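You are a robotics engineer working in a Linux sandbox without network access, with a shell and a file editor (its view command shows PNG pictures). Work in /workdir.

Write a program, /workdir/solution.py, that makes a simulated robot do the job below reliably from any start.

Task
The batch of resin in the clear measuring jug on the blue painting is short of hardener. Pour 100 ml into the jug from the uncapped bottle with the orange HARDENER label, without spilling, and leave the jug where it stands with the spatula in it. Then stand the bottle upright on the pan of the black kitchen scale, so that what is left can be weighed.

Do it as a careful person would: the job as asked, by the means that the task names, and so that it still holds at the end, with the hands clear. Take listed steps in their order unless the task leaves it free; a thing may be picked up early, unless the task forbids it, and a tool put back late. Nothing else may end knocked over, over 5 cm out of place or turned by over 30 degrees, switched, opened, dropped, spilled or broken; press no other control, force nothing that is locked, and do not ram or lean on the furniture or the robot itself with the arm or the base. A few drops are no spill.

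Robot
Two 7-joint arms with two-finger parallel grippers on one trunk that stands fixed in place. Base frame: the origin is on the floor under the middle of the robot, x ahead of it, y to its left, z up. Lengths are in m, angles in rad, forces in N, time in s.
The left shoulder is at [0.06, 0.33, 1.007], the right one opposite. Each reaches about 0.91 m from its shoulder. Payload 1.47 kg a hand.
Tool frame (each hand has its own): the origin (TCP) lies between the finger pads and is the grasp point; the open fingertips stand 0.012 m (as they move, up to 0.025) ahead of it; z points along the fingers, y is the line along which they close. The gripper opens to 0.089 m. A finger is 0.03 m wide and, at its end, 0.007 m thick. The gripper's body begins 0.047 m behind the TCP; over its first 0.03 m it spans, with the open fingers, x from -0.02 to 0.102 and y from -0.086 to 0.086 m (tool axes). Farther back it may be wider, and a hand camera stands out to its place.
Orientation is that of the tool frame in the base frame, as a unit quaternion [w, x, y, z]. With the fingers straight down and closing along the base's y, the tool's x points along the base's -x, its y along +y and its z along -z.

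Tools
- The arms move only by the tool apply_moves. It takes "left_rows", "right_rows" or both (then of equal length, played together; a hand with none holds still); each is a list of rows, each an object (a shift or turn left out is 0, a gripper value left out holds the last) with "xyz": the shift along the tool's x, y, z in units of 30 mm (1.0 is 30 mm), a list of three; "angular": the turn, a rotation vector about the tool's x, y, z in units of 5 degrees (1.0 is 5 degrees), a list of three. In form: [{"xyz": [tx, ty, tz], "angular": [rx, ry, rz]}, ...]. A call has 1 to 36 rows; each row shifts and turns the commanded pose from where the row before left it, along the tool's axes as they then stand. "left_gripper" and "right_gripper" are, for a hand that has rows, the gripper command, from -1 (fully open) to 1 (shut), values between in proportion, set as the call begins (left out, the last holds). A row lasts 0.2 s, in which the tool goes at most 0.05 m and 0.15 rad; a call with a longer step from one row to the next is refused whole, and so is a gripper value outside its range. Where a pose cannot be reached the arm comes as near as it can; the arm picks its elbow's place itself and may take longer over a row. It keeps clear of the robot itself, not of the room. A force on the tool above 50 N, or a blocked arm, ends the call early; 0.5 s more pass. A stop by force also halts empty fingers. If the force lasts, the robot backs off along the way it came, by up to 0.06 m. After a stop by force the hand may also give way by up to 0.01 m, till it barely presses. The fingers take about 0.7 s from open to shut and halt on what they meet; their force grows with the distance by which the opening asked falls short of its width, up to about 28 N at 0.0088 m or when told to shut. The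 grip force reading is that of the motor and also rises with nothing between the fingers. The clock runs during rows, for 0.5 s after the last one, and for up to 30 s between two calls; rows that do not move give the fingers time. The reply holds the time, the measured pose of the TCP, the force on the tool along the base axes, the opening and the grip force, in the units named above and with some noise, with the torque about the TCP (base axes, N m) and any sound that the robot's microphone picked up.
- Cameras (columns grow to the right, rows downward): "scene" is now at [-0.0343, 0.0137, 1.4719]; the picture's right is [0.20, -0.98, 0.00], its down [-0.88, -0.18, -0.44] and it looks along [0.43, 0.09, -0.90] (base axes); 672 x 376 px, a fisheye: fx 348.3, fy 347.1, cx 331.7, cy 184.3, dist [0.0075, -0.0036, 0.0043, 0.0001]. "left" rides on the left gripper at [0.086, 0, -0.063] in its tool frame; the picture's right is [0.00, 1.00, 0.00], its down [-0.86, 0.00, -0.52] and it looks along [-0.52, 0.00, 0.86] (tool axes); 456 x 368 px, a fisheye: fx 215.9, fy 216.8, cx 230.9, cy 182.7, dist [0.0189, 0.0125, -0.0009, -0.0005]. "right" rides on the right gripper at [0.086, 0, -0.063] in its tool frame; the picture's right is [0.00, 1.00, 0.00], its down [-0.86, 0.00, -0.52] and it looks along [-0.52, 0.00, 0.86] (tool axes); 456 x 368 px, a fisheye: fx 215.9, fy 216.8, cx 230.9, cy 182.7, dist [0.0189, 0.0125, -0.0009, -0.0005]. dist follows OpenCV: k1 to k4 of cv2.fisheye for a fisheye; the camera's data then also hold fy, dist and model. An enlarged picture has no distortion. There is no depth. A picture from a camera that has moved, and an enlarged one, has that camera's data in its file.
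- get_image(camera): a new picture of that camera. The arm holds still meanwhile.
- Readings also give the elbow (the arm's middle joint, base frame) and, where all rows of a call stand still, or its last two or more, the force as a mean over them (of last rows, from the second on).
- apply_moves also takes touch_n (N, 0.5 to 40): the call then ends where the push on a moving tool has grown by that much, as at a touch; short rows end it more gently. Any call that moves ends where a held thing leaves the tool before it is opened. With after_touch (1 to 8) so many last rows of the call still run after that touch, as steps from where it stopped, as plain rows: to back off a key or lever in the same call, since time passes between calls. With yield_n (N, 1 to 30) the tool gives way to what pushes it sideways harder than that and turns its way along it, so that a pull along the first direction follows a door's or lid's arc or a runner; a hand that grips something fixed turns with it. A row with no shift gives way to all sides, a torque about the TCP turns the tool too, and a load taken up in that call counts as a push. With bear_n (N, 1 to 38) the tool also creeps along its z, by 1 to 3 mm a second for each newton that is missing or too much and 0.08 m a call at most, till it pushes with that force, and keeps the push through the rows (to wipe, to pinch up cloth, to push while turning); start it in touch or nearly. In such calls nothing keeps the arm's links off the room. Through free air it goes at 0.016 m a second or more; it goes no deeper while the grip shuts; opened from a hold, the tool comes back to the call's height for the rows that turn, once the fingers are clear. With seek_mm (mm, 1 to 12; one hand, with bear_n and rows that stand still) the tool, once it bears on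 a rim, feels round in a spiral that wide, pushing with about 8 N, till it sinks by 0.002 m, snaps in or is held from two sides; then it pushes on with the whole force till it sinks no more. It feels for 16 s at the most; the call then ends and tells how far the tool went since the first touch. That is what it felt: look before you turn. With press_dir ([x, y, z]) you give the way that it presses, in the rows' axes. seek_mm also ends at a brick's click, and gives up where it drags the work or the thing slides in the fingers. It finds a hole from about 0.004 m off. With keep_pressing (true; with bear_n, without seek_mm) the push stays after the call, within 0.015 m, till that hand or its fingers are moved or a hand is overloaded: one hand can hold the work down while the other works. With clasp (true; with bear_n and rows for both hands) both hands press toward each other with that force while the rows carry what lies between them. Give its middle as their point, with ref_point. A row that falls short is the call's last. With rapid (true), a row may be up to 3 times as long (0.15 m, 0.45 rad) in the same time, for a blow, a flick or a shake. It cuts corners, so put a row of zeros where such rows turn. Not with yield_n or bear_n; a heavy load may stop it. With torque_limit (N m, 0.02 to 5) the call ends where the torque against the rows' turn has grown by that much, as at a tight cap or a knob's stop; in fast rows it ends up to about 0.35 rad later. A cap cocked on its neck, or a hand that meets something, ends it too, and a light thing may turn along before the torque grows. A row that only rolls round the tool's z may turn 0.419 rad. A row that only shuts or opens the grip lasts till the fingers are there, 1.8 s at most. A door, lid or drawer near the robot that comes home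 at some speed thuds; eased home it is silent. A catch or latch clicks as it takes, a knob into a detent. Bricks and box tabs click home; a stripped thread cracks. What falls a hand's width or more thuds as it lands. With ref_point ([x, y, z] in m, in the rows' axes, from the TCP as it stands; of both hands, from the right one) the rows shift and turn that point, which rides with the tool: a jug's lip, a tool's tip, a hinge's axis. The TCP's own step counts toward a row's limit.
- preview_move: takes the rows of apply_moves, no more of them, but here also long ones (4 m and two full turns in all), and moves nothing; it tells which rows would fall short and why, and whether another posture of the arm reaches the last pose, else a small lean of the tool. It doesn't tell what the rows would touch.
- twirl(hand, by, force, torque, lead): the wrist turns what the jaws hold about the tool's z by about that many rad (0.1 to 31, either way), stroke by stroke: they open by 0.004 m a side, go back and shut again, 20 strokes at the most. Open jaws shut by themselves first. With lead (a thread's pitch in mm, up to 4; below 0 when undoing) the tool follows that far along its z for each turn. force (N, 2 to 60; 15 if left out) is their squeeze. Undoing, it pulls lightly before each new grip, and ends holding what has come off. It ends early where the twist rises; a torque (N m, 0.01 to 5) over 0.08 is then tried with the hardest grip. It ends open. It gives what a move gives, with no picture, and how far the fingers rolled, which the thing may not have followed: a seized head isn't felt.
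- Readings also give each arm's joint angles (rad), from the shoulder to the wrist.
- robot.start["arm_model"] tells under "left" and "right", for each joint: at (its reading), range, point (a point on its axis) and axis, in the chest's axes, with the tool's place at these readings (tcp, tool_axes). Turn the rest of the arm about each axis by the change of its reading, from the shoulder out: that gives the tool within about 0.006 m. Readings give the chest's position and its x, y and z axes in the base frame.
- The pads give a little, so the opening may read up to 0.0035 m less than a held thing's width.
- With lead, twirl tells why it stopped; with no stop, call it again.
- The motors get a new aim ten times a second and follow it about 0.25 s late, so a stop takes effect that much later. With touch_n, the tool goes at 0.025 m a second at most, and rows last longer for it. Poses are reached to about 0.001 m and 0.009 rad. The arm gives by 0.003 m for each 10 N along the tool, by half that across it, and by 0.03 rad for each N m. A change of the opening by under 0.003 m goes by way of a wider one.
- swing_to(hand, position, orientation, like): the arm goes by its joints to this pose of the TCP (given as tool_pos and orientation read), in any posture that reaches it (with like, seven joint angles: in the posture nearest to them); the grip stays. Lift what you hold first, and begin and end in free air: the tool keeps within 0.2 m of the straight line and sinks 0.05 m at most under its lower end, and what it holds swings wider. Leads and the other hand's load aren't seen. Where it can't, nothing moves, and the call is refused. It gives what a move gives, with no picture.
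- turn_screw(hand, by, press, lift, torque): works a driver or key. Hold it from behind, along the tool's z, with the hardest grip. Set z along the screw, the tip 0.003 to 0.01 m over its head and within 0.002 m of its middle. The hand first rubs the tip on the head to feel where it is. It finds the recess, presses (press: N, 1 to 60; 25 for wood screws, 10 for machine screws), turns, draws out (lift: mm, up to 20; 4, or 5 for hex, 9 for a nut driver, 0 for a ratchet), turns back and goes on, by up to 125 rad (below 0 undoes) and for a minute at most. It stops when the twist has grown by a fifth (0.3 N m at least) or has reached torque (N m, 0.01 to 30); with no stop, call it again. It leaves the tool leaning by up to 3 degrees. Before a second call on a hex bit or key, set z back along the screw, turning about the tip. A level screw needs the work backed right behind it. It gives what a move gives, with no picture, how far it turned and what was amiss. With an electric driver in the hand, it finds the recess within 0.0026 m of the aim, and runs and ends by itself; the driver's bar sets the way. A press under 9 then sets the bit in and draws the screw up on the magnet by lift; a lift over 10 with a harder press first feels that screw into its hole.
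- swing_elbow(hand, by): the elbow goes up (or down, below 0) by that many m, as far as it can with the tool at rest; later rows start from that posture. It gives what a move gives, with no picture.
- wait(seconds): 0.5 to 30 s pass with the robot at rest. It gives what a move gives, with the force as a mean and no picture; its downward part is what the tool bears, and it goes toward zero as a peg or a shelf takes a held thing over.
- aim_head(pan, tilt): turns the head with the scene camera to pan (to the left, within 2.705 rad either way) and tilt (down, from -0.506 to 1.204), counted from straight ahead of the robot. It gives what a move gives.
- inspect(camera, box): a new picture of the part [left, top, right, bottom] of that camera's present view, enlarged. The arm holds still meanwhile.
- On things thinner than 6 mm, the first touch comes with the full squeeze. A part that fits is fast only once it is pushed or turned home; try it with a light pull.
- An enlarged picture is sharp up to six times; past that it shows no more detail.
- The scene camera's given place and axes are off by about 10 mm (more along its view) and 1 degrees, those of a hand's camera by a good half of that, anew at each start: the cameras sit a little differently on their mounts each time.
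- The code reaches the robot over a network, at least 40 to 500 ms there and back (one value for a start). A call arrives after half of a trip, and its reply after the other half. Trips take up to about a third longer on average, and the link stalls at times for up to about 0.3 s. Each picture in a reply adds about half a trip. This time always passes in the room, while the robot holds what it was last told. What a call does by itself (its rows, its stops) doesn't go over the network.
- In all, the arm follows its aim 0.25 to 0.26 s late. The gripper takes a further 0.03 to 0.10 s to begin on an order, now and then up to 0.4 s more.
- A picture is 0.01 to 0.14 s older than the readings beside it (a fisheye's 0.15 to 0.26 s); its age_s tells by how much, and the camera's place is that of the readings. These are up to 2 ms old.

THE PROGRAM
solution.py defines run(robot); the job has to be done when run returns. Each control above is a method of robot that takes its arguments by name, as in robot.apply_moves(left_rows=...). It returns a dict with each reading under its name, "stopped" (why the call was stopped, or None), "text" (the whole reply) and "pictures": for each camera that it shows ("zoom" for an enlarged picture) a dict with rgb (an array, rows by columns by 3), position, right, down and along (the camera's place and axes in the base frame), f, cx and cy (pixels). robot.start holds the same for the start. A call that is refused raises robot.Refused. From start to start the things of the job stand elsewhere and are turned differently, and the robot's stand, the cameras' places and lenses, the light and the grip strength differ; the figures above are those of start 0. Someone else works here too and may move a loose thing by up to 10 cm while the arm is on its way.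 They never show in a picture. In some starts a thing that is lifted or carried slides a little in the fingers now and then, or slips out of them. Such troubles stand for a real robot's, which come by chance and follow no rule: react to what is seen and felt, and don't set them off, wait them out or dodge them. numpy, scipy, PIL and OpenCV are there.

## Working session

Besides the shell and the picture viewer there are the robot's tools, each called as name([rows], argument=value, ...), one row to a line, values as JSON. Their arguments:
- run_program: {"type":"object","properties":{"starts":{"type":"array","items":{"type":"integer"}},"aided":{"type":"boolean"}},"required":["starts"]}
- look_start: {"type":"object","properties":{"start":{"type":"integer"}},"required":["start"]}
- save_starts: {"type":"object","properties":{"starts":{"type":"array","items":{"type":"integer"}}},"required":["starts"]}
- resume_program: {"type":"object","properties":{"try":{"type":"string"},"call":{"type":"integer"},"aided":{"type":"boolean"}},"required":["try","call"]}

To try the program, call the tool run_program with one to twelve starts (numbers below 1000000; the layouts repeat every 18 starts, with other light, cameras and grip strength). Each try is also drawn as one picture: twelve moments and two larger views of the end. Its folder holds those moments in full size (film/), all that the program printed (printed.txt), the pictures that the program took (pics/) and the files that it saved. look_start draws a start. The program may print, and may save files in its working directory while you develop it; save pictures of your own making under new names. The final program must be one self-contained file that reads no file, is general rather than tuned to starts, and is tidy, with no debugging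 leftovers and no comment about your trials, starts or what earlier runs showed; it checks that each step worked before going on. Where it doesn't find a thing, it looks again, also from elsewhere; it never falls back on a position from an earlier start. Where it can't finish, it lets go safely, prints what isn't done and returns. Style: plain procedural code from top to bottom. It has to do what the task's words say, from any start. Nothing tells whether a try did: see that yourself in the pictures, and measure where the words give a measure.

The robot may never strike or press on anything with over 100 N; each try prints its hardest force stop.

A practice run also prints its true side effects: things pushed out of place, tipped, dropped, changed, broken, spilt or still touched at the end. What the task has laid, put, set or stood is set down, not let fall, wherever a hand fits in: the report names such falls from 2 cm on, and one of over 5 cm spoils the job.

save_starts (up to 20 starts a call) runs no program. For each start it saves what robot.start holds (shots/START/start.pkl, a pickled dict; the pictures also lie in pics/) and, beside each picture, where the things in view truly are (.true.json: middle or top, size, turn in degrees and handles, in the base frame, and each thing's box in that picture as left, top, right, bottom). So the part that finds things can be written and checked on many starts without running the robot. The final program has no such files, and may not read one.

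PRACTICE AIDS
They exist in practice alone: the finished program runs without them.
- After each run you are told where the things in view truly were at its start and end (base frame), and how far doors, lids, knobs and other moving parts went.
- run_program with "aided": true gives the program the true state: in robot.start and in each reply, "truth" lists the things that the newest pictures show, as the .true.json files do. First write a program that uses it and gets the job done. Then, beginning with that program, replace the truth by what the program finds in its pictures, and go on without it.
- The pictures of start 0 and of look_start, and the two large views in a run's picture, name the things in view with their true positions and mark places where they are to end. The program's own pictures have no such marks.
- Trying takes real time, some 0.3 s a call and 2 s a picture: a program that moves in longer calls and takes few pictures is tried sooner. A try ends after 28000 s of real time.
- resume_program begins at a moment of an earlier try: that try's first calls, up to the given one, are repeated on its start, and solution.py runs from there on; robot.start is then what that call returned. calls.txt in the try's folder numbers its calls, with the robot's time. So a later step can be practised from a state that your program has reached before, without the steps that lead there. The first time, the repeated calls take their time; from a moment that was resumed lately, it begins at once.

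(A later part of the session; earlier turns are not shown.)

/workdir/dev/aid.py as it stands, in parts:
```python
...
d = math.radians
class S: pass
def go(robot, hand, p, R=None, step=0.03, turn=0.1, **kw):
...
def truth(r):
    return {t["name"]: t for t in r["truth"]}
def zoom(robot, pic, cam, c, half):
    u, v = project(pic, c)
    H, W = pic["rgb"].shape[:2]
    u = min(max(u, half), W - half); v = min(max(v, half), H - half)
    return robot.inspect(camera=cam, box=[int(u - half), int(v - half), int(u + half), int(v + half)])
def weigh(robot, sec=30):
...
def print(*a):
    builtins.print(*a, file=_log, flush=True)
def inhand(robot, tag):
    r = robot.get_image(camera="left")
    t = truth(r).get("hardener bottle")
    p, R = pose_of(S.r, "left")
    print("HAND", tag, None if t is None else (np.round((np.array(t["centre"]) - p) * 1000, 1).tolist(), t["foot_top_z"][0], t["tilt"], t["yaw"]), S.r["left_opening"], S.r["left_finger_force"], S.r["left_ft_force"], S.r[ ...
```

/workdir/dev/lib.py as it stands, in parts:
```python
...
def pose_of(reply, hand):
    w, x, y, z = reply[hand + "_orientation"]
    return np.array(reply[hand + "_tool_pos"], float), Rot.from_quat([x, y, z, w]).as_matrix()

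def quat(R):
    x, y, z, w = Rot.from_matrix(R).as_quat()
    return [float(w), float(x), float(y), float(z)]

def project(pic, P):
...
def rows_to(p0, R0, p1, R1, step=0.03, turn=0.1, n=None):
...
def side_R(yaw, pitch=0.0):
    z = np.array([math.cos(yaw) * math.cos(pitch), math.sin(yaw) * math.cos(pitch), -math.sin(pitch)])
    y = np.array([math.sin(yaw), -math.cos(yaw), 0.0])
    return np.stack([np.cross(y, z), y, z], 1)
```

View /workdir/view/a.png

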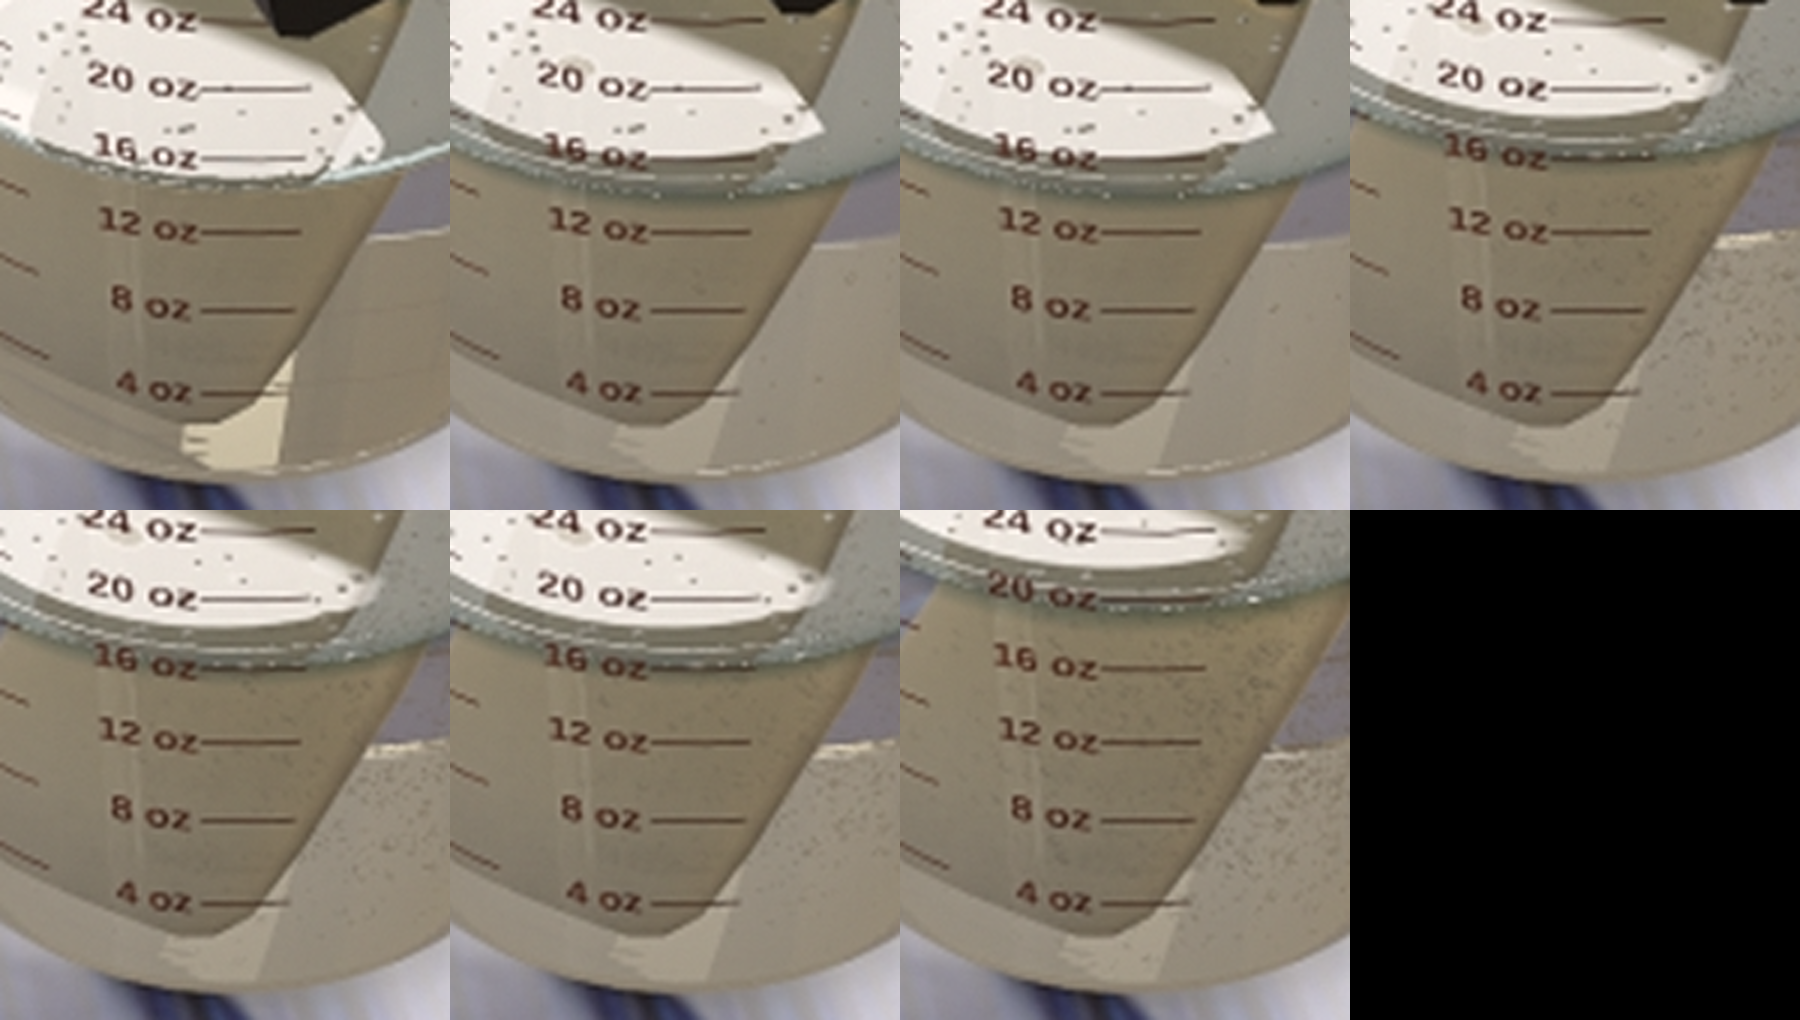

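```bash
cd /workdir && cat > dev/e9.py <<'E'
def config(p,h,yaw,az,tilt,lip):
    u=np.array([math.cos(az),math.sin(az),0]); Q=Rot.from_rotvec(np.cross([0,0,1],u)*tilt).as_matrix()
    R=Q@side_R(yaw,p); foot=lip-Q@(np.array([0,0,.183])+.016*u); tcp=foot+Q@[0,0,h]
    return tcp,R
def follow(robot, poses, **kw):
    p0, R0 = pose_of(S.r, "left"); rows = []
    for p, R in poses:
        rows += rows_to(p0, R0, p, R, n=1); p0, R0 = p, R
    S.r = robot.apply_moves(left_rows=rows, **kw)
    if S.r["stopped"]: print("STOP", S.r["stopped"])
def run(robot):
    S.r = robot.start
    j = np.array([0.541, 0.365, 1.009]); sc = np.array([0.538, -0.32, 0.878])
    p = d(30); h = .107
    pyaw, az = d(15), d(85); u = np.array([math.cos(az), math.sin(az), 0])
    st = (np.r_[j[:2], 1.12] - .17 * u, side_R(pyaw, p))
    lip = np.r_[j[:2], 1.079] + [-.02, -.025, .055]
    w0 = 3.66
    sp = robot.get_image(camera="scene")["pictures"]["scene"]
    uu, vv = project(sp, [j[0] - .03, j[1] - .02, 0.995])
    def level():
        robot.inspect(camera="scene", box=[int(uu - 56), int(vv - 32), int(uu + 56), int(vv + 32)])
    C = lambda t: config(p, h, pyaw, az, d(t), lip)
    S.r = robot.wait(seconds=.5)
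    go(robot, "left", *C(70))
    for tilt in (85, 86.5, 87.5, 88, 88.5, 89, 89.5):
        t0 = time.time()
        up = list(np.linspace(70, tilt - 5, 7)[1:]) + list(np.linspace(tilt - 5, tilt, 7)[1:])
        follow(robot, [C(t) for t in up + [tilt] * 7])
        R = pose_of(S.r, "left")[1]; ax = R @ side_R(pyaw, p).T @ [0, 0, 1]
        t1 = time.time()
        follow(robot, [C(t) for t in np.linspace(tilt, 70, 9)[1:]])
        t2 = time.time()
        weigh(robot, 4); t3 = time.time()
        w = w0 - weigh(robot, 20); t4 = time.time()
        level(); robot.get_image(camera="left")
        print("POUR", tilt, round(math.degrees(math.acos(ax[2])), 2), round(w / .00981, 1), "real", np.round(np.diff([t0, t1, t2, t3, t4, time.time()])))
        if w > 1.15: break
    go(robot, "left", *config(p, h, pyaw, az, d(60), lip - .04 * u + [0, 0, .03]), step=.008, turn=.04)
    go(robot, "left", *st, step=.008, turn=.04)
    sy = math.atan2(sc[1] - .1, sc[0]); Rs = side_R(sy, p)
    go(robot, "left", sc + [0, 0, h + .11], Rs, step=.015, turn=.05)
    inhand(robot, "over")
    go(robot, "left", sc + [0, 0, h + .04], Rs, step=.01)
    go(robot, "left", sc + [0, 0, h - .02], Rs, step=.002, touch_n=3)
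    S.r = robot.apply_moves(left_rows=[{}] * 5, left_gripper=-1)
    q = pose_of(S.r, "left")[0]; f = np.array([math.cos(sy), math.sin(sy), 0])
    go(robot, "left", q - .07 * f + [0, 0, .07], step=.01)
    go(robot, "left", q - .2 * f + [0, 0, .15], step=.02)
    level()
    robot.aim_head(pan=-0.6, tilt=0.9)
    sp = robot.get_image(camera="scene")["pictures"]["scene"]
    zoom(robot, sp, "scene", sc, 70)
E
sh dev/mk.sh dev/lib.py dev/aid.py dev/e9.py; cat dev/mk.sh; wc solution.py
```

```text
#!/bin/bash
cat "$@" > /workdir/solution.py
 134  832 6328 solution.py
```

resume_program(try="runs/012_start5", call=21, aided=true)

```text
start 5: the program ran to its end; ended at 340 s after 52 calls; force stops 0; side effects: none; picture: runs/014_start5/film.png
truly, at the start (base frame, m): hardener bottle middle [0.56, -0.069, 0.951], turned 92.0 degrees; measuring jug middle [0.541, 0.391, 1.009], turned -90.0 degrees; kitchen scale pan top [0.538, -0.32, 0.878], turned -90.0 degrees; mixing cup middle [0.45, -0.15, 0.906], turned -90.0 degrees; stand cup middle [0.449, 0.177, 0.89], turned -70.0 degrees; silicone spatula middle [0.576, 0.362, 1.048], turned -106.0 degrees
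truly, at the end (base frame, m): hardener bottle middle [0.538, -0.321, 0.969], turned 70.0 degrees; measuring jug middle [0.541, 0.391, 1.009], turned -90.0 degrees; kitchen scale pan top [0.538, -0.32, 0.878], turned -90.0 degrees; mixing cup middle [0.45, -0.15, 0.906], turned -90.0 degrees; kitchen scale tare button middle [0.434, -0.375, 0.879], slid to -0.0 (shut 0.0, open 0.002); kitchen scale middle [0.52, -0.32, 0.869], turned -90.0 degrees; lid middle [0.52, -0.5, 1.038], turned -115.0 degrees; notched spreader middle [0.471, 0.004, 0.861], turned -98.0 degrees; lid middle [0.42, -0.45, 0.868], turned -90.0 degrees; resin bottle middle [0.52, -0.5, 0.951], turned -115.0 degrees; mixing cup middle [0.67, -0.05, 0.906], turned -90.0 degrees; microfibre cloth middle [0.714, -0.178, 0.863], its own corners [[0.653, -0.113, 0.863], [0.651, -0.233, 0.866], [0.771, -0.242, 0.863], [0.773, -0.121, 0.863]], 100% lying open
truly, parts that move: kitchen scale tare button slides from 0 (shut) to 2 (open) mm: -0 at the start, -0 to -0 on the way, -0 at the end; third drawer slides from 0 (shut) to 360 (open) mm: 0 at the start, 0 to 0 on the way, 0 at the end; fourth drawer slides from 0 (shut) to 360 (open) mm: 0 at the start, 0 to 0 on the way, 0 at the end; dial turns from 0 (shut) to 355 (open) degrees: 0 at the start, 0 to 0 on the way, 0 at the end; heat gun switch slides from 0 (shut) to 12 (open) mm: 0 at the start, 0 to 0 on the way, 0 at the end; fifth drawer slides from 0 (shut) to 360 (open) mm: 0 at the start, 0 to 0 on the way, 0 at the end
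```

```bash
cd /workdir && grep -E "POUR|STOP|REFUSED|HAND" runs/014_start5/log.txt | cut -c1-200; ls runs/014_start5/pics | grep png | tr '\n' ' '
```

```text
POUR 85 85.02 29.6 real [170. 102.  10.  31.   4.]
POUR 86.5 86.1 61.2 real [62. 36. 12. 27.  5.]
POUR 87.5 87.34 81.5 real [63. 36. 12. 29.  5.]
POUR 88 87.72 94.8 real [64. 52. 13. 32.  5.]
POUR 88.5 88.47 112.1 real [53. 44. 20. 47.  8.]
POUR 89 88.67 120.3 real [82. 52. 14. 34.  5.]
HAND over ([-0.4, -0.6, -17.3], 0.984, 0, 71.0) 0.0681 27.5 [0.1, -0.4, -1.8] 321.3 [] None
STOP stopped in row 23 (left hand): the force on the tool changed by as much as was asked; the commanded pose now lies on the row's line, as far along as the tool got
031_zoom.png 032_scene.png 042_zoom.png 043_left.png 050_zoom.png 051_left.png 058_zoom.png 059_left.png 066_zoom.png 067_left.png 074_zoom.png 075_left.png 081_zoom.png 082_left.png 087_left.png 093_zoom.png 096_scene.png 097_zoom.png 
```

```bash
cd /workdir/runs/014_start5/pics && python3 - <<'E'
import cv2, numpy as np
fs=['031','042','050','058','066','074','081','093']
ims=[cv2.resize(cv2.imread(f+'_zoom.png')[300:470,270:420],None,fx=2.4,fy=2.4,interpolation=cv2.INTER_CUBIC) for f in fs]
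a=np.vstack([np.hstack(ims[:4]),np.hstack(ims[4:])])
b=np.hstack([cv2.resize(cv2.imread(f),(360,290)) for f in ['043_left.png','082_left.png','087_left.png']]+[cv2.resize(cv2.imread('097_zoom.png')[300:600,260:632],(360,290))])
cv2.imwrite('/workdir/view/a.png',np.vstack([a,b]))
E
```

```text
(no output)
```

View /workdir/view/a.png

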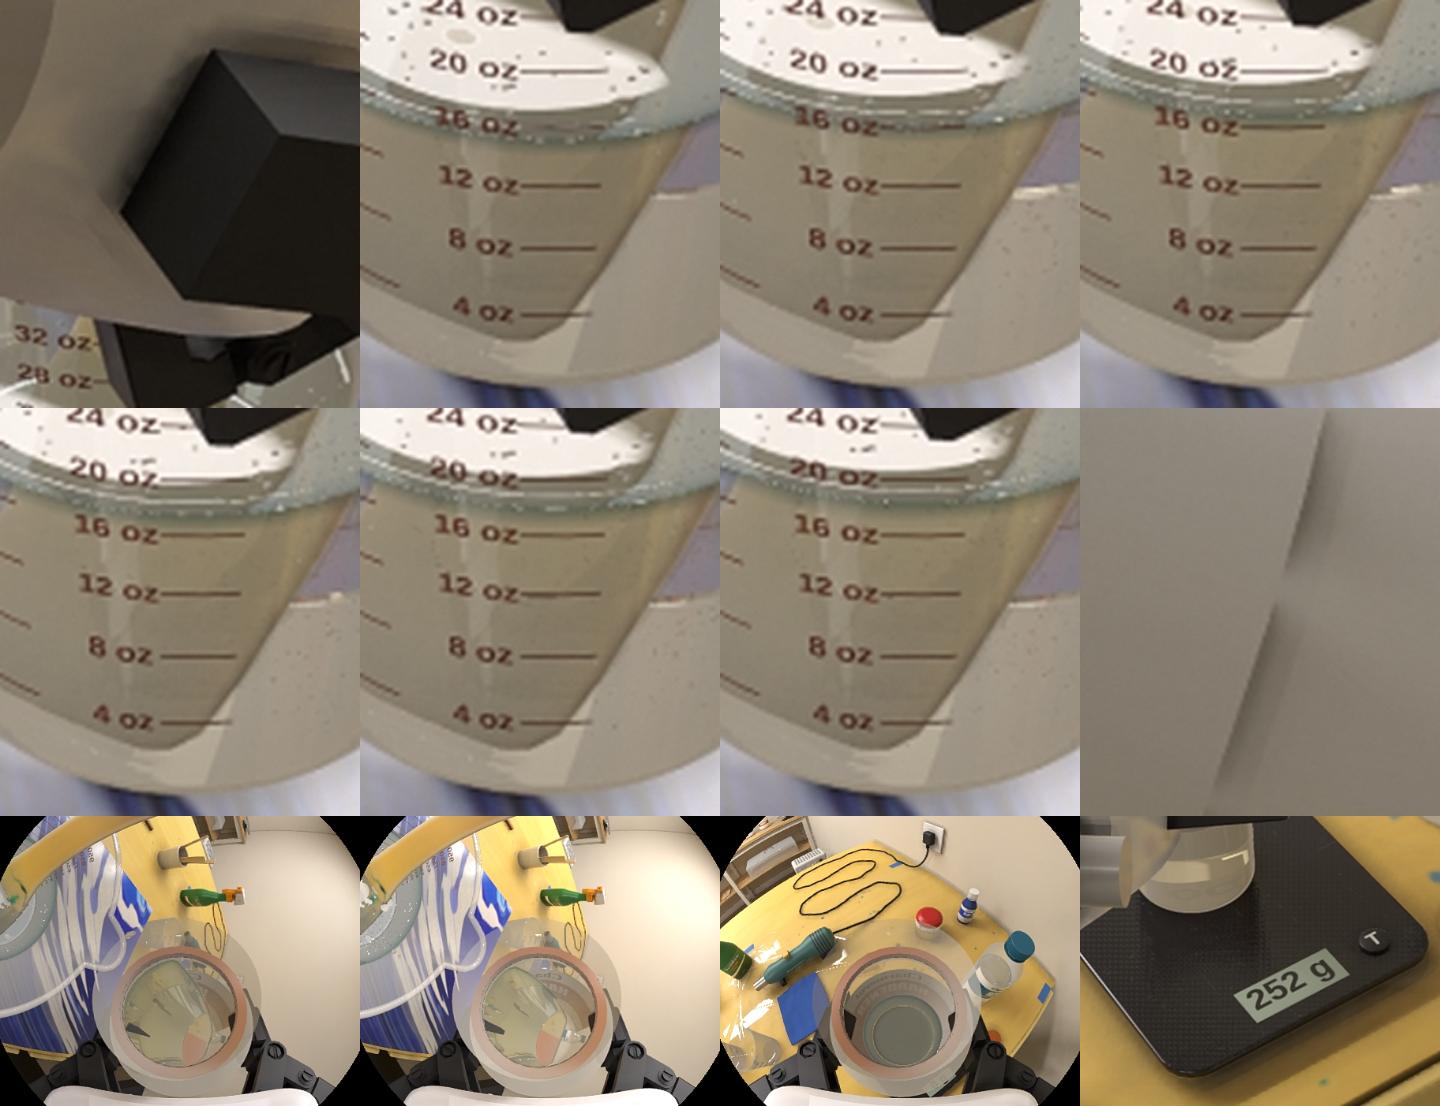

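```bash
cd /workdir
cat > dev/c1.py <<'E'
def config(p,h,yaw,az,tilt,lip):
    u=np.array([math.cos(az),math.sin(az),0]); Q=Rot.from_rotvec(np.cross([0,0,1],u)*tilt).as_matrix()
    R=Q@side_R(yaw,p); foot=lip-Q@(np.array([0,0,.183])+.016*u); tcp=foot+Q@[0,0,h]
    return tcp,R
DATA = []; T = {}
def keep(tag, r, cam):
    T.update(truth(r))
    pic = r["pictures"][cam]
    DATA.append(dict(tag=tag, pic=pic, truth=dict(T), seen=list(truth(r)), read={k: v for k, v in S.r.items() if k not in ("pictures", "truth", "arm_model")}))
    pickle.dump(DATA, open("data.pkl", "wb"))
    return pic
def snap(robot, cam, tag):
    r = robot.get_image(camera=cam)
    t = truth(r).get("hardener bottle")
    if cam == "left":
        p, R = pose_of(S.r, "left")
        print("HAND", tag, None if t is None else (np.round((np.array(t["centre"]) - p) * 1000, 1).tolist(), t["foot_top_z"][0], t["tilt"]), S.r["left_opening"], S.r["left_finger_force"], S.r["time_s"], S.r["stopped"])
    return keep(tag, r, cam)
def zm(robot, pic, cam, c, half, tag):
    return keep(tag, zoom(robot, pic, cam, c, half), "zoom")
def run(robot):
    S.r = robot.start
    for cam in ("left", "right", "scene"): keep("start_" + cam, S.r, cam)
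    down = np.diag([-1., 1, -1])
    pl, Rl = pose_of(S.r, "left"); pr, Rr = pose_of(S.r, "right")
    S.r = robot.apply_moves(left_rows=rows_to(pl, Rl, np.array([.3, .42, 1.3]), down, n=12), right_rows=rows_to(pr, Rr, np.array([.3, -.38, 1.3]), down, n=12))
    S.r = robot.aim_head(pan=0, tilt=.82)
    sp = snap(robot, "scene", "wide")
    for i, u in enumerate((166, 336, 506)):
        keep("tile%d" % i, robot.inspect(camera="scene", box=[u - 112, 76, u + 112, 300]), "zoom")
    rp = snap(robot, "right", "right0")
    j = np.array(T["measuring jug"]["centre"]) + [0, -.026, 0]; j[2] = 1.079
    p = d(30); h = .110
    for attempt in range(4):
        b = np.array(T["hardener bottle"]["centre"]); b[2] = 0.86
        gy = math.atan2(b[1] - .1, b[0]); R = side_R(gy, p); f = np.array([math.cos(gy), math.sin(gy), 0])
        if attempt == 0:
            S.r = robot.swing_to(hand="left", position=list(b - .09 * f + [0, 0, h + .17]), orientation=quat(R), like=[0.8, -0.2, 0, 2.2, -1.8, 0.6, 2.1])
        else:
            go(robot, "left", b - .09 * f + [0, 0, h + .17], R)
        snap(robot, "left", "high")
        if T["hardener bottle"]["tilt"] > 10: print("FELL"); return
        b = np.array(T["hardener bottle"]["centre"]); b[2] = 0.86; g = b + [0, 0, h]
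        go(robot, "left", g - .06 * f + [0, 0, .09]); snap(robot, "left", "pre")
        if np.linalg.norm(np.array(T["hardener bottle"]["centre"])[:2] - b[:2]) > .003: print("MOVED"); continue
        go(robot, "left", g, touch_n=4); snap(robot, "left", "around")
        S.r = robot.apply_moves(left_rows=[{}] * 5, left_gripper=1 - 2 * .057 / .089)
        snap(robot, "left", "shut")
        ok = True
        for up in (.04, .13):
            go(robot, "left", g + [0, 0, up], step=.008)
            snap(robot, "left", "lift")
            off = pose_of(S.r, "left")[0][2] - T["hardener bottle"]["foot_top_z"][0] - h
            if S.r["stopped"] or off > .008: ok = False; break
        if ok: break
        print("SLIPPED", off)
        if T["hardener bottle"]["foot_top_z"][0] > .862:
            go(robot, "left", g, step=.004, touch_n=3)
        S.r = robot.apply_moves(left_rows=[{}] * 5, left_gripper=-1)
        snap(robot, "left", "let")
        go(robot, "left", pose_of(S.r, "left")[0] - .07 * f + [0, 0, .07], step=.01)
    else: return
    pyaw, az = d(15), d(85); u = np.array([math.cos(az), math.sin(az), 0])
    go(robot, "left", j - .25 * u + [0, 0, .13], side_R(d(25), p), step=.015, turn=.05)
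    lp = snap(robot, "left", "look"); zm(robot, lp, "left", j, 70, "look_zoom")
    j = np.array(T["measuring jug"]["centre"]) + [0, -.026, 0]; j[2] = 1.079
    st = (j - .17 * u + [0, 0, .06], side_R(pyaw, p))
    go(robot, "left", *st, step=.015, turn=.05)
    snap(robot, "left", "stage")
    lip = j + [-.02, -.025, .055]
    go(robot, "left", *config(p, h, pyaw, az, d(55), lip - .04 * u + [0, 0, .03]), step=.008, turn=.05)
    snap(robot, "left", "tilt55")
    go(robot, "left", *config(p, h, pyaw, az, d(65), lip), step=.008, turn=.04)
    snap(robot, "left", "tilt65")
    weigh(robot, 30)
    snap(robot, "left", "tilt65b")
    go(robot, "left", *config(p, h, pyaw, az, d(55), lip - .04 * u + [0, 0, .03]), step=.008, turn=.04)
    go(robot, "left", *st, step=.008, turn=.05)
    snap(robot, "left", "stage2")
    snap(robot, "right", "right1")
    sc = np.array(T["kitchen scale pan"]["top"])
    sy = math.atan2(sc[1] - .1, sc[0]); Rs = side_R(sy, p)
    go(robot, "left", sc + [0, 0, h + .13], Rs, step=.02, turn=.06)
    snap(robot, "left", "over"); snap(robot, "right", "right2"); snap(robot, "scene", "wide2")
    sc = np.array(T["kitchen scale pan"]["top"])
    go(robot, "left", sc + [0, 0, h + .04], Rs, step=.01)
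    go(robot, "left", sc + [0, 0, h - .02], Rs, step=.003, touch_n=3)
    S.r = robot.apply_moves(left_rows=[{}] * 5, left_gripper=-1)
    q = pose_of(S.r, "left")[0]; f = np.array([math.cos(sy), math.sin(sy), 0])
    go(robot, "left", q - .06 * f + [0, 0, .09], step=.01)
    snap(robot, "left", "left")
    snap(robot, "right", "right3")
E
sh dev/mk.sh dev/lib.py dev/aid.py dev/c1.py
```

```text
(no output)
```

run_program(starts=[20,21,22,23,24,25], aided=true)

```text
start 20: the program ran to its end; ended at 99 s after 44 calls; force stops 0; side effects: none; picture: runs/015_start20/film.png
truly, at the start (base frame, m): hardener bottle middle [0.577, -0.136, 0.951], turned 97.0 degrees; measuring jug middle [0.541, 0.391, 1.009], turned -90.0 degrees; kitchen scale pan top [0.538, -0.32, 0.878], turned -90.0 degrees; mixing cup middle [0.45, -0.15, 0.906], turned -90.0 degrees; stand cup middle [0.449, 0.177, 0.89], turned -70.0 degrees; silicone spatula middle [0.576, 0.362, 1.048], turned -106.0 degrees
truly, at the end (base frame, m): hardener bottle middle [0.539, -0.322, 0.969], turned 80.0 degrees; measuring jug middle [0.541, 0.391, 1.009], turned -90.0 degrees; kitchen scale pan top [0.538, -0.32, 0.878], turned -90.0 degrees; kitchen scale middle [0.52, -0.32, 0.869], turned -90.0 degrees; lid middle [0.52, -0.5, 1.038], turned -115.0 degrees; mixing cup middle [0.45, -0.15, 0.906], turned -90.0 degrees; resin bottle middle [0.52, -0.5, 0.951], turned -115.0 degrees; lid middle [0.42, -0.45, 0.868], turned -90.0 degrees; microfibre cloth middle [0.714, -0.178, 0.863], its own corners [[0.653, -0.113, 0.863], [0.651, -0.233, 0.866], [0.771, -0.242, 0.863], [0.773, -0.121, 0.863]], 100% lying open; mixing cup middle [0.67, -0.05, 0.906],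 turned -90.0 degrees; dial middle [0.7, -0.52, 0.908], turned to 0.0 degrees (shut 0.0, open 355.0); notched spreader middle [0.471, 0.004, 0.861], turned -98.0 degrees; kitchen timer middle [0.7, -0.52, 0.877], turned -110.0 degrees; heat gun switch middle [0.82, -0.206, 0.916], slid to 0.0 (shut 0.0, open 0.012); heat gun middle [0.82, -0.205, 0.889], turned -90.0 degrees; fifth drawer middle [0.538, -0.463, 0.719], slid to 0.0 (shut 0.0, open 0.36)
truly, parts that move: kitchen scale tare button slides from 0 (shut) to 2 (open) mm: -0 at the start, -0 to -0 on the way, -0 at the end; heat gun switch slides from 0 (shut) to 12 (open) mm: 0 at the start, 0 to 0 on the way, 0 at the end; fourth drawer slides from 0 (shut) to 360 (open) mm: 0 at the start, 0 to 0 on the way, 0 at the end; alcohol spray bottle trigger turns from 0 (shut) to 20 (open) degrees: -0 at the start, -0 to -0 on the way, -0 at the end; third drawer slides from 0 (shut) to 360 (open) mm: 0 at the start, 0 to 0 on the way, 0 at the end; dial turns from 0 (shut) to 355 (open) degrees: 0 at the start, 0 to 0 on the way, 0 at the end; fifth drawer slides from 0 (shut) to 360 (open) mm: 0 at the start, 0 to 0 on the way, 0 at the end

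start 21: the program ran to its end; ended at 108 s after 44 calls; force stops 0; side effects: none; picture: runs/015_start21/film.png
truly, at the start (base frame, m): hardener bottle middle [0.525, 0.064, 0.951], turned 95.0 degrees; measuring jug middle [0.491, 0.441, 1.009], turned -90.0 degrees; kitchen scale pan top [0.488, -0.27, 0.878], turned -90.0 degrees; mixing cup middle [0.4, -0.1, 0.906], turned -90.0 degrees; stand cup middle [0.399, 0.227, 0.89], turned -70.0 degrees; silicone spatula middle [0.526, 0.412, 1.048], turned -106.0 degrees
truly, at the end (base frame, m): hardener bottle middle [0.49, -0.269, 0.969], turned 61.0 degrees; measuring jug middle [0.491, 0.441, 1.009], turned -90.0 degrees; kitchen scale pan top [0.488, -0.27, 0.878], turned -90.0 degrees; kitchen scale middle [0.47, -0.27, 0.869], turned -90.0 degrees; lid middle [0.47, -0.45, 1.038], turned -115.0 degrees; mixing cup middle [0.4, -0.1, 0.906], turned -90.0 degrees; kitchen scale tare button middle [0.384, -0.325, 0.879], slid to -0.0 (shut 0.0, open 0.002); resin bottle middle [0.47, -0.45, 0.951], turned -115.0 degrees; lid middle [0.37, -0.4, 0.868], turned -90.0 degrees; microfibre cloth middle [0.664, -0.128, 0.863], its own corners [[0.603, -0.063, 0.863], [0.601, -0.183, 0.866], [0.721, -0.192, 0.863], [0.723, -0.071, 0.863]], 100% lying open; mixing cup middle [0.62, 0.0, 0.906], turned -90.0 degrees; dial middle [0.65, -0.47, 0.908], turned to 0.0 degrees (shut 0.0, open 355.0); notched spreader middle [0.421, 0.054, 0.861], turned -98.0 degrees; heat gun switch middle [0.77, -0.156, 0.916], slid to 0.0 (shut 0.0, open 0.012); kitchen timer middle [0.65, -0.47, 0.877], turned -110.0 degrees; heat gun middle [0.77, -0.155, 0.889], turned -90.0 degrees
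truly, parts that move: kitchen scale tare button slides from 0 (shut) to 2 (open) mm: -0 at the start, -0 to -0 on the way, -0 at the end; fourth drawer slides from 0 (shut) to 360 (open) mm: 0 at the start, 0 to 0 on the way, 0 at the end; heat gun switch slides from 0 (shut) to 12 (open) mm: 0 at the start, 0 to 0 on the way, 0 at the end; alcohol spray bottle trigger turns from 0 (shut) to 20 (open) degrees: -0 at the start, -0 to -0 on the way, -0 at the end; third drawer slides from 0 (shut) to 360 (open) mm: 0 at the start, 0 to 0 on the way, 0 at the end; dial turns from 0 (shut) to 355 (open) degrees: 0 at the start, 0 to 0 on the way, 0 at the end; fifth drawer slides from 0 (shut) to 360 (open) mm: 0 at the start, 0 to 0 on the way, 0 at the end

start 22: the program ran to its end; ended at 99 s after 44 calls; force stops 0; side effects: none; picture: runs/015_start22/film.png
truly, at the start (base frame, m): hardener bottle middle [0.458, -0.049, 0.951], turned -72.0 degrees; measuring jug middle [0.441, 0.441, 1.009], turned -89.0 degrees; kitchen scale pan top [0.438, -0.27, 0.878], turned -90.0 degrees; lid middle [0.42, -0.45, 1.038], turned -115.0 degrees; resin bottle middle [0.42, -0.45, 0.951], turned -115.0 degrees; kitchen scale tare button middle [0.334, -0.325, 0.879], slid to -0.0 (shut 0.0, open 0.002); lid middle [0.32, -0.4, 0.868], turned -90.0 degrees; kitchen scale middle [0.42, -0.27, 0.869], turned -90.0 degrees; mixing cup middle [0.35, -0.1, 0.906], turned -90.0 degrees; silicone spatula middle [0.476, 0.412, 1.048], turned -106.0 degrees; stand cup middle [0.349, 0.227, 0.89], turned -70.0 degrees; lid middle [0.57, -0.58, 0.953], turned -120.0 degrees; dial middle [0.6, -0.47, 0.908], turned to 0.0 degrees (shut 0.0, open 355.0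)
truly, at the end (base frame, m): hardener bottle middle [0.438, -0.269, 0.969], turned -93.0 degrees; measuring jug middle [0.441, 0.441, 1.009], turned -89.0 degrees; kitchen scale middle [0.42, -0.27, 0.869], turned -90.0 degrees; lid middle [0.42, -0.45, 1.038], turned -115.0 degrees; mixing cup middle [0.35, -0.1, 0.906], turned -90.0 degrees; kitchen scale tare button middle [0.334, -0.325, 0.879], slid to -0.0 (shut 0.0, open 0.002); resin bottle middle [0.42, -0.45, 0.951], turned -115.0 degrees; lid middle [0.32, -0.4, 0.868], turned -90.0 degrees; microfibre cloth middle [0.614, -0.128, 0.863], its own corners [[0.553, -0.062, 0.863], [0.551, -0.183, 0.866], [0.671, -0.192, 0.863], [0.673, -0.071, 0.863]], 100% lying open; mixing cup middle [0.57, 0.0, 0.906], turned -90.0 degrees; dial middle [0.6, -0.47, 0.908], turned to 0.0 degrees (shut 0.0, open 355.0); notched spreader middle [0.371, 0.054, 0.861], turned -98.0 degrees; heat gun switch middle [0.72, -0.156, 0.916], slid to 0.0 (shut 0.0, open 0.012); kitchen timer middle [0.6, -0.47, 0.877], turned -110.0 degrees; heat gun middle [0.72, -0.155, 0.889], turned -90.0 degrees; fifth drawer middle [0.438, -0.412, 0.719], slid to 0.0 (shut 0.0, open 0.36)
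truly, parts that move: kitchen scale tare button slides from 0 (shut) to 2 (open) mm: -0 at the start, -0 to -0 on the way, -0 at the end; dial turns from 0 (shut) to 355 (open) degrees: 0 at the start, 0 to 0 on the way, 0 at the end; fourth drawer slides from 0 (shut) to 360 (open) mm: 0 at the start, 0 to 0 on the way, 0 at the end; heat gun switch slides from 0 (shut) to 12 (open) mm: 0 at the start, 0 to 0 on the way, 0 at the end; third drawer slides from 0 (shut) to 360 (open) mm: 0 at the start, 0 to 0 on the way, 0 at the end; fifth drawer slides from 0 (shut) to 360 (open) mm: 0 at the start, 0 to 0 on the way, 0 at the end

start 23: the program ran to its end; ended at 112 s after 57 calls; force stops 0; side effects: none; picture: runs/015_start23/film.png
truly, at the start (base frame, m): hardener bottle middle [0.56, -0.069, 0.951], turned 92.0 degrees; measuring jug middle [0.541, 0.391, 1.009], turned -90.0 degrees; kitchen scale pan top [0.538, -0.32, 0.878], turned -90.0 degrees; mixing cup middle [0.45, -0.15, 0.906], turned -90.0 degrees
truly, at the end (base frame, m): hardener bottle middle [0.544, -0.326, 0.969], turned 67.0 degrees; measuring jug middle [0.541, 0.391, 1.009], turned -90.0 degrees; kitchen scale pan top [0.538, -0.32, 0.878], turned -90.0 degrees; lid middle [0.52, -0.5, 1.038], turned -115.0 degrees; kitchen scale middle [0.52, -0.32, 0.869], turned -90.0 degrees; mixing cup middle [0.45, -0.15, 0.906], turned -90.0 degrees; kitchen scale tare button middle [0.434, -0.375, 0.879], slid to -0.0 (shut 0.0, open 0.002); resin bottle middle [0.52, -0.5, 0.951], turned -115.0 degrees; lid middle [0.42, -0.45, 0.868], turned -90.0 degrees; microfibre cloth middle [0.714, -0.178, 0.863], its own corners [[0.653, -0.113, 0.863],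 [0.651, -0.233, 0.866], [0.771, -0.242, 0.863], [0.773, -0.121, 0.863]], 100% lying open; mixing cup middle [0.67, -0.05, 0.906], turned -90.0 degrees; dial middle [0.7, -0.52, 0.908], turned to 0.0 degrees (shut 0.0, open 355.0); notched spreader middle [0.471, 0.004, 0.861], turned -98.0 degrees; heat gun switch middle [0.82, -0.206, 0.916], slid to 0.0 (shut 0.0, open 0.012); kitchen timer middle [0.7, -0.52, 0.877], turned -110.0 degrees; heat gun middle [0.82, -0.205, 0.889], turned -90.0 degrees
truly, parts that move: kitchen scale tare button slides from 0 (shut) to 2 (open) mm: -0 at the start, -0 to -0 on the way, -0 at the end; fourth drawer slides from 0 (shut) to 360 (open) mm: 0 at the start, 0 to 0 on the way, 0 at the end; heat gun switch slides from 0 (shut) to 12 (open) mm: 0 at the start, 0 to 0 on the way, 0 at the end; alcohol spray bottle trigger turns from 0 (shut) to 20 (open) degrees: -0 at the start, -0 to -0 on the way, -0 at the end; third drawer slides from 0 (shut) to 360 (open) mm: 0 at the start, 0 to 0 on the way, 0 at the end; dial turns from 0 (shut) to 355 (open) degrees: 0 at the start, 0 to 0 on the way, 0 at the end; fifth drawer slides from 0 (shut) to 360 (open) mm: 0 at the start, 0 to 0 on the way, 0 at the end

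start 24: the program ran to its end; ended at 115 s after 44 calls; force stops 0; side effects: none; picture: runs/015_start24/film.png
truly, at the start (base frame, m): hardener bottle middle [0.565, -0.08, 0.951], turned 23.0 degrees; measuring jug middle [0.541, 0.441, 1.009], turned -90.0 degrees; kitchen scale pan top [0.538, -0.27, 0.878], turned -90.0 degrees; mixing cup middle [0.45, -0.1, 0.906], turned -90.0 degrees; stand cup middle [0.449, 0.227, 0.89], turned -70.0 degrees
truly, at the end (base frame, m): hardener bottle middle [0.538, -0.27, 0.969], turned 8.0 degrees; measuring jug middle [0.541, 0.441, 1.009], turned -90.0 degrees; kitchen scale pan top [0.538, -0.27, 0.878], turned -90.0 degrees; kitchen scale middle [0.52, -0.27, 0.869], turned -90.0 degrees; lid middle [0.52, -0.45, 1.038], turned -115.0 degrees; kitchen scale tare button middle [0.434, -0.325, 0.879], slid to -0.0 (shut 0.0, open 0.002); mixing cup middle [0.45, -0.1, 0.906], turned -90.0 degrees; resin bottle middle [0.52, -0.45, 0.951], turned -115.0 degrees; lid middle [0.42, -0.4, 0.868], turned -90.0 degrees; microfibre cloth middle [0.714, -0.128, 0.863], its own corners [[0.653, -0.063, 0.863], [0.651, -0.183, 0.866], [0.771, -0.192, 0.863], [0.773, -0.071, 0.863]], 100% lying open; mixing cup middle [0.67, 0.0, 0.906], turned -90.0 degrees; dial middle [0.7, -0.47, 0.908], turned to 0.0 degrees (shut 0.0, open 355.0); notched spreader middle [0.471, 0.054, 0.861], turned -98.0 degrees; kitchen timer middle [0.7, -0.47, 0.877], turned -110.0 degrees; heat gun switch middle [0.82, -0.156, 0.916], slid to 0.0 (shut 0.0, open 0.012); heat gun middle [0.82, -0.155, 0.889], turned -90.0 degrees
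truly, parts that move: kitchen scale tare button slides from 0 (shut) to 2 (open) mm: -0 at the start, -0 to -0 on the way, -0 at the end; fourth drawer slides from 0 (shut) to 360 (open) mm: 0 at the start, 0 to 0 on the way, 0 at the end; heat gun switch slides from 0 (shut) to 12 (open) mm: 0 at the start, 0 to 0 on the way, 0 at the end; alcohol spray bottle trigger turns from 0 (shut) to 20 (open) degrees: -0 at the start, -0 to -0 on the way, -0 at the end; third drawer slides from 0 (shut) to 360 (open) mm: 0 at the start, 0 to 0 on the way, 0 at the end; dial turns from 0 (shut) to 355 (open) degrees: 0 at the start, 0 to 0 on the way, 0 at the end; fifth drawer slides from 0 (shut) to 360 (open) mm: 0 at the start, 0 to 0 on the way, 0 at the end

start 25: the program ran to its end; ended at 101 s after 44 calls; force stops 0; side effects: none; picture: runs/015_start25/film.png
truly, at the start (base frame, m): hardener bottle middle [0.553, 0.055, 0.951], turned -101.0 degrees; measuring jug middle [0.491, 0.391, 1.009], turned -90.0 degrees; kitchen scale pan top [0.488, -0.32, 0.878], turned -90.0 degrees; mixing cup middle [0.4, -0.15, 0.906], turned -90.0 degrees; silicone spatula middle [0.526, 0.362, 1.048], turned -106.0 degrees; stand cup middle [0.399, 0.177, 0.89], turned -70.0 degrees; notched spreader middle [0.421, 0.004, 0.861], turned -98.0 degrees
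truly, at the end (base frame, m): hardener bottle middle [0.487, -0.32, 0.969], turned -139.0 degrees; measuring jug middle [0.491, 0.391, 1.009], turned -90.0 degrees; kitchen scale pan top [0.488, -0.32, 0.878], turned -90.0 degrees; kitchen scale middle [0.47, -0.32, 0.869], turned -90.0 degrees; mixing cup middle [0.4, -0.15, 0.906], turned -90.0 degrees; lid middle [0.47, -0.5, 1.038], turned -115.0 degrees; kitchen scale tare button middle [0.384, -0.375, 0.879], slid to -0.0 (shut 0.0, open 0.002); resin bottle middle [0.47, -0.5, 0.951], turned -115.0 degrees; lid middle [0.37, -0.45, 0.868], turned -90.0 degrees; microfibre cloth middle [0.664, -0.178, 0.863], its own corners [[0.603, -0.113, 0.863], [0.601, -0.233, 0.866], [0.721, -0.242, 0.863], [0.723, -0.121, 0.863]], 100% lying open; mixing cup middle [0.62, -0.05, 0.906], turned -90.0 degrees; dial middle [0.65, -0.52, 0.908], turned to 0.0 degrees (shut 0.0, open 355.0); notched spreader middle [0.421, 0.004, 0.861], turned -98.0 degrees; heat gun switch middle [0.77, -0.206, 0.916], slid to 0.0 (shut 0.0, open 0.012); kitchen timer middle [0.65, -0.52, 0.877], turned -110.0 degrees; heat gun middle [0.77, -0.205, 0.889], turned -90.0 degrees
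truly, parts that move: kitchen scale tare button slides from 0 (shut) to 2 (open) mm: -0 at the start, -0 to -0 on the way, -0 at the end; fourth drawer slides from 0 (shut) to 360 (open) mm: 0 at the start, 0 to 0 on the way, 0 at the end; alcohol spray bottle trigger turns from 0 (shut) to 20 (open) degrees: -0 at the start, -0 to -0 on the way, -0 at the end; heat gun switch slides from 0 (shut) to 12 (open) mm: 0 at the start, 0 to 0 on the way, 0 at the end; third drawer slides from 0 (shut) to 360 (open) mm: 0 at the start, 0 to 0 on the way, 0 at the end; dial turns from 0 (shut) to 355 (open) degrees: 0 at the start, 0 to 0 on the way, 0 at the end; fifth drawer slides from 0 (shut) to 360 (open) mm: 0 at the start, 0 to 0 on the way, 0 at the end
```

```bash
cd /workdir && for s in 20 21 22 23 24 25; do echo == $s; grep -E "HAND|SLIP|MOVED|FELL|weigh" runs/015_start$s/log.txt | cut -c1-110 | grep -vE "high|pre |around"; done
```

```text
== 20
HAND shut ([2.6, -0.9, -18.0], 0.86, 0) 0.0691 28.2 20.8 None
HAND lift ([2.5, -0.9, -18.0], 0.9, 0) 0.0691 27.7 23.1 None
HAND lift ([2.5, -1.7, -18.2], 0.99, 0) 0.0691 28.2 26.5 None
HAND look ([1.9, 1.0, -18.5], 1.1, 0) 0.0691 28.0 31.2 None
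HAND stage ([1.8, 0.6, -18.9], 1.029, 0) 0.0691 28.1 34.1 None
HAND tilt55 ([1.0, -14.7, -11.0], 1.032, 55) 0.0691 27.9 39.1 None
HAND tilt65 ([0.5, -16.6, -8.6], 1.024, 65) 0.0691 28.4 41.4 None
weigh [0.0, -0.01, -3.67] [0.13, -0.03, 0.03] 0.0691 27.8 t 72.4
HAND tilt65b ([0.4, -16.7, -9.0], 1.024, 65) 0.0691 27.8 72.4 None
HAND stage2 ([2.9, 0.9, -18.8], 1.029, 0) 0.0691 27.9 79.4 None
HAND over ([1.8, -1.2, -18.3], 1.008, 0) 0.0691 27.6 86.3 None
HAND left ([48.8, -38.4, -107.6], 0.878, 0) 0.089 0.0 98.7 None
== 21
HAND shut ([1.5, -0.3, -16.5], 0.86, 0) 0.0689 27.5 24.4 None
HAND lift ([2.0, -0.4, -17.7], 0.901, 0) 0.0689 27.9 27.0 None
HAND lift ([2.4, 0.4, -16.7], 0.992, 0) 0.0689 27.8 30.8 None
HAND look ([1.7, 0.7, -16.7], 1.102, 0) 0.0689 28.5 34.4 None
HAND stage ([2.1, 0.7, -15.9], 1.029, 0) 0.0689 28.1 38.0 None
HAND tilt55 ([0.8, -13.6, -10.4], 1.034, 55) 0.0684 28.1 43.5 None
HAND tilt65 ([0.2, -15.3, -8.2], 1.029, 65) 0.0684 27.9 45.9 None
weigh [0.02, 0.01, -3.66] [0.15, 0.04, -0.02] 0.0684 27.7 t 77.4
HAND tilt65b ([0.1, -14.5, -8.0], 1.029, 65) 0.0684 27.7 77.4 None
HAND stage2 ([1.5, 0.7, -17.2], 1.029, 0) 0.0684 28.2 85.0 None
HAND over ([1.1, -1.1, -17.3], 1.01, 0) 0.0684 28.2 92.3 None
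HAND left ([49.2, -36.7, -107.7], 0.878, 0) 0.0886 0.1 106.5 None
== 22
HAND shut ([-1.4, 0.3, -18.7], 0.86, 0) 0.0691 28.0 21.0 None
HAND lift ([-1.3, 0.4, -19.5], 0.9, 0) 0.0691 28.2 23.1 None
HAND lift ([-1.6, 0.7, -19.2], 0.988, 0) 0.0691 28.6 26.6 None
HAND look ([-2.4, 0.0, -18.6], 1.097, 0) 0.0691 28.1 31.0 None
HAND stage ([-1.9, -0.5, -18.8], 1.031, 1) 0.0691 27.3 34.0 None
HAND tilt55 ([-3.2, -15.7, -10.9], 1.032, 54) 0.0691 27.5 39.0 None
HAND tilt65 ([-3.5, -16.6, -7.3], 1.028, 64) 0.0691 27.5 41.1 None
weigh [0.03, -0.02, -3.72] [0.16, -0.01, -0.01] 0.0691 28.0 t 72.1
HAND tilt65b ([-3.6, -16.7, -7.5], 1.028, 64) 0.0691 28.0 72.1 None
HAND stage2 ([-2.2, -0.5, -19.5], 1.028, 1) 0.0689 27.9 79.1 None
HAND over ([-0.9, 1.9, -18.8], 1.008, 0) 0.0689 28.0 85.6 None
HAND left ([45.5, -37.3, -111.4], 0.878, 0) 0.0883 0.1 98.1 None
== 23
HAND shut ([1.3, -0.2, -18.1], 0.86, 0) 0.0681 27.7 20.7 None
HAND lift ([1.4, 0.8, -55.7], 0.862, 1) 0.0676 26.8 22.7 None
SLIPPED 0.03770000000000005
HAND let ([3.9, 2.0, -58.4], 0.86, 0) 0.0888 0.1 24.9 None
HAND shut ([0.8, -0.2, -22.0], 0.86, 0) 0.0676 27.2 38.2 None
HAND lift ([1.1, -0.2, -21.9], 0.894, 0) 0.0676 27.1 40.1 None
HAND lift ([0.7, -0.8, -23.0], 0.985, 0) 0.0676 26.7 43.5 None
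HAND look ([1.4, 0.1, -22.7], 1.095, 0) 0.0676 26.7 47.5 None
HAND stage ([1.7, -0.1, -21.7], 1.023, 0) 0.0676 26.9 50.3 None
HAND tilt55 ([-0.1, -18.3, -13.2], 1.031, 55) 0.0676 26.3 55.2 None
HAND tilt65 ([-0.1, -20.2, -9.7], 1.025, 65) 0.0676 26.7 57.4 None
weigh [-0.01, -0.06, -3.68] [0.16, 0.0, 0.0] 0.0676 27.4 t 88.3
HAND tilt65b ([-0.2, -20.2, -9.8], 1.025, 65) 0.0676 27.4 88.3 None
HAND stage2 ([1.2, 0.4, -22.3], 1.024, 0) 0.0675 27.4 94.9 None
HAND over ([0.7, -1.0, -25.3], 1.0, 2) 0.0675 26.6 101.3 None
HAND left ([54.0, -41.6, -135.4], 0.878, 0) 0.0886 0.0 111.7 None
== 24
HAND shut ([0.9, 0.1, -19.4], 0.86, 0) 0.068 28.0 26.0 None
HAND lift ([0.9, 0.0, -18.6], 0.899, 0) 0.068 27.2 28.8 None
HAND lift ([0.7, -0.3, -17.8], 0.99, 0) 0.068 28.0 32.9 None
HAND look ([1.1, 0.3, -18.2], 1.098, 0) 0.068 28.0 38.4 None
HAND stage ([0.4, 0.5, -18.7], 1.029, 0) 0.068 27.9 42.5 None
HAND tilt55 ([-0.2, -14.7, -11.5], 1.033, 55) 0.068 27.6 48.1 None
HAND tilt65 ([-0.9, -16.9, -8.5], 1.028, 65) 0.068 27.8 51.1 None
weigh [0.01, -0.03, -3.59] [0.16, 0.01, -0.02] 0.068 27.7 t 82.8
HAND tilt65b ([-1.0, -17.0, -8.3], 1.028, 65) 0.068 27.7 82.8 None
HAND stage2 ([0.2, 0.2, -19.1], 1.029, 0) 0.068 28.1 90.6 None
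HAND over ([0.4, 0.0, -19.1], 1.007, 0) 0.068 27.7 98.2 None
HAND left ([48.9, -33.4, -108.6], 0.878, 0) 0.0882 0.0 113.0 None
== 25
HAND shut ([-0.5, -0.4, -18.9], 0.86, 0) 0.0689 28.0 22.0 None
HAND lift ([-0.8, -0.4, -19.6], 0.898, 0) 0.0689 28.3 24.1 None
HAND lift ([0.3, 0.3, -19.5], 0.987, 0) 0.0689 27.6 27.7 None
HAND look ([0.0, 0.0, -19.4], 1.098, 0) 0.0689 28.4 31.1 None
HAND stage ([0.0, -0.2, -19.2], 1.03, 0) 0.0689 27.5 34.3 None
HAND tilt55 ([-1.8, -15.5, -10.8], 1.038, 55) 0.0689 28.1 39.6 None
HAND tilt65 ([-1.8, -17.9, -8.4], 1.033, 65) 0.0689 28.0 41.7 None
weigh [0.03, -0.02, -3.69] [0.22, 0.0, 0.0] 0.0681 27.5 t 72.9
HAND tilt65b ([-1.8, -17.8, -7.6], 1.033, 65) 0.0681 27.5 72.9 None
HAND stage2 ([-0.1, -0.3, -19.8], 1.027, 0) 0.0681 27.7 79.8 None
HAND over ([0.1, 0.9, -18.9], 1.004, 0) 0.0681 28.5 86.6 None
HAND left ([45.3, -38.7, -109.2], 0.878, 0) 0.0889 0.0 99.8 None
```

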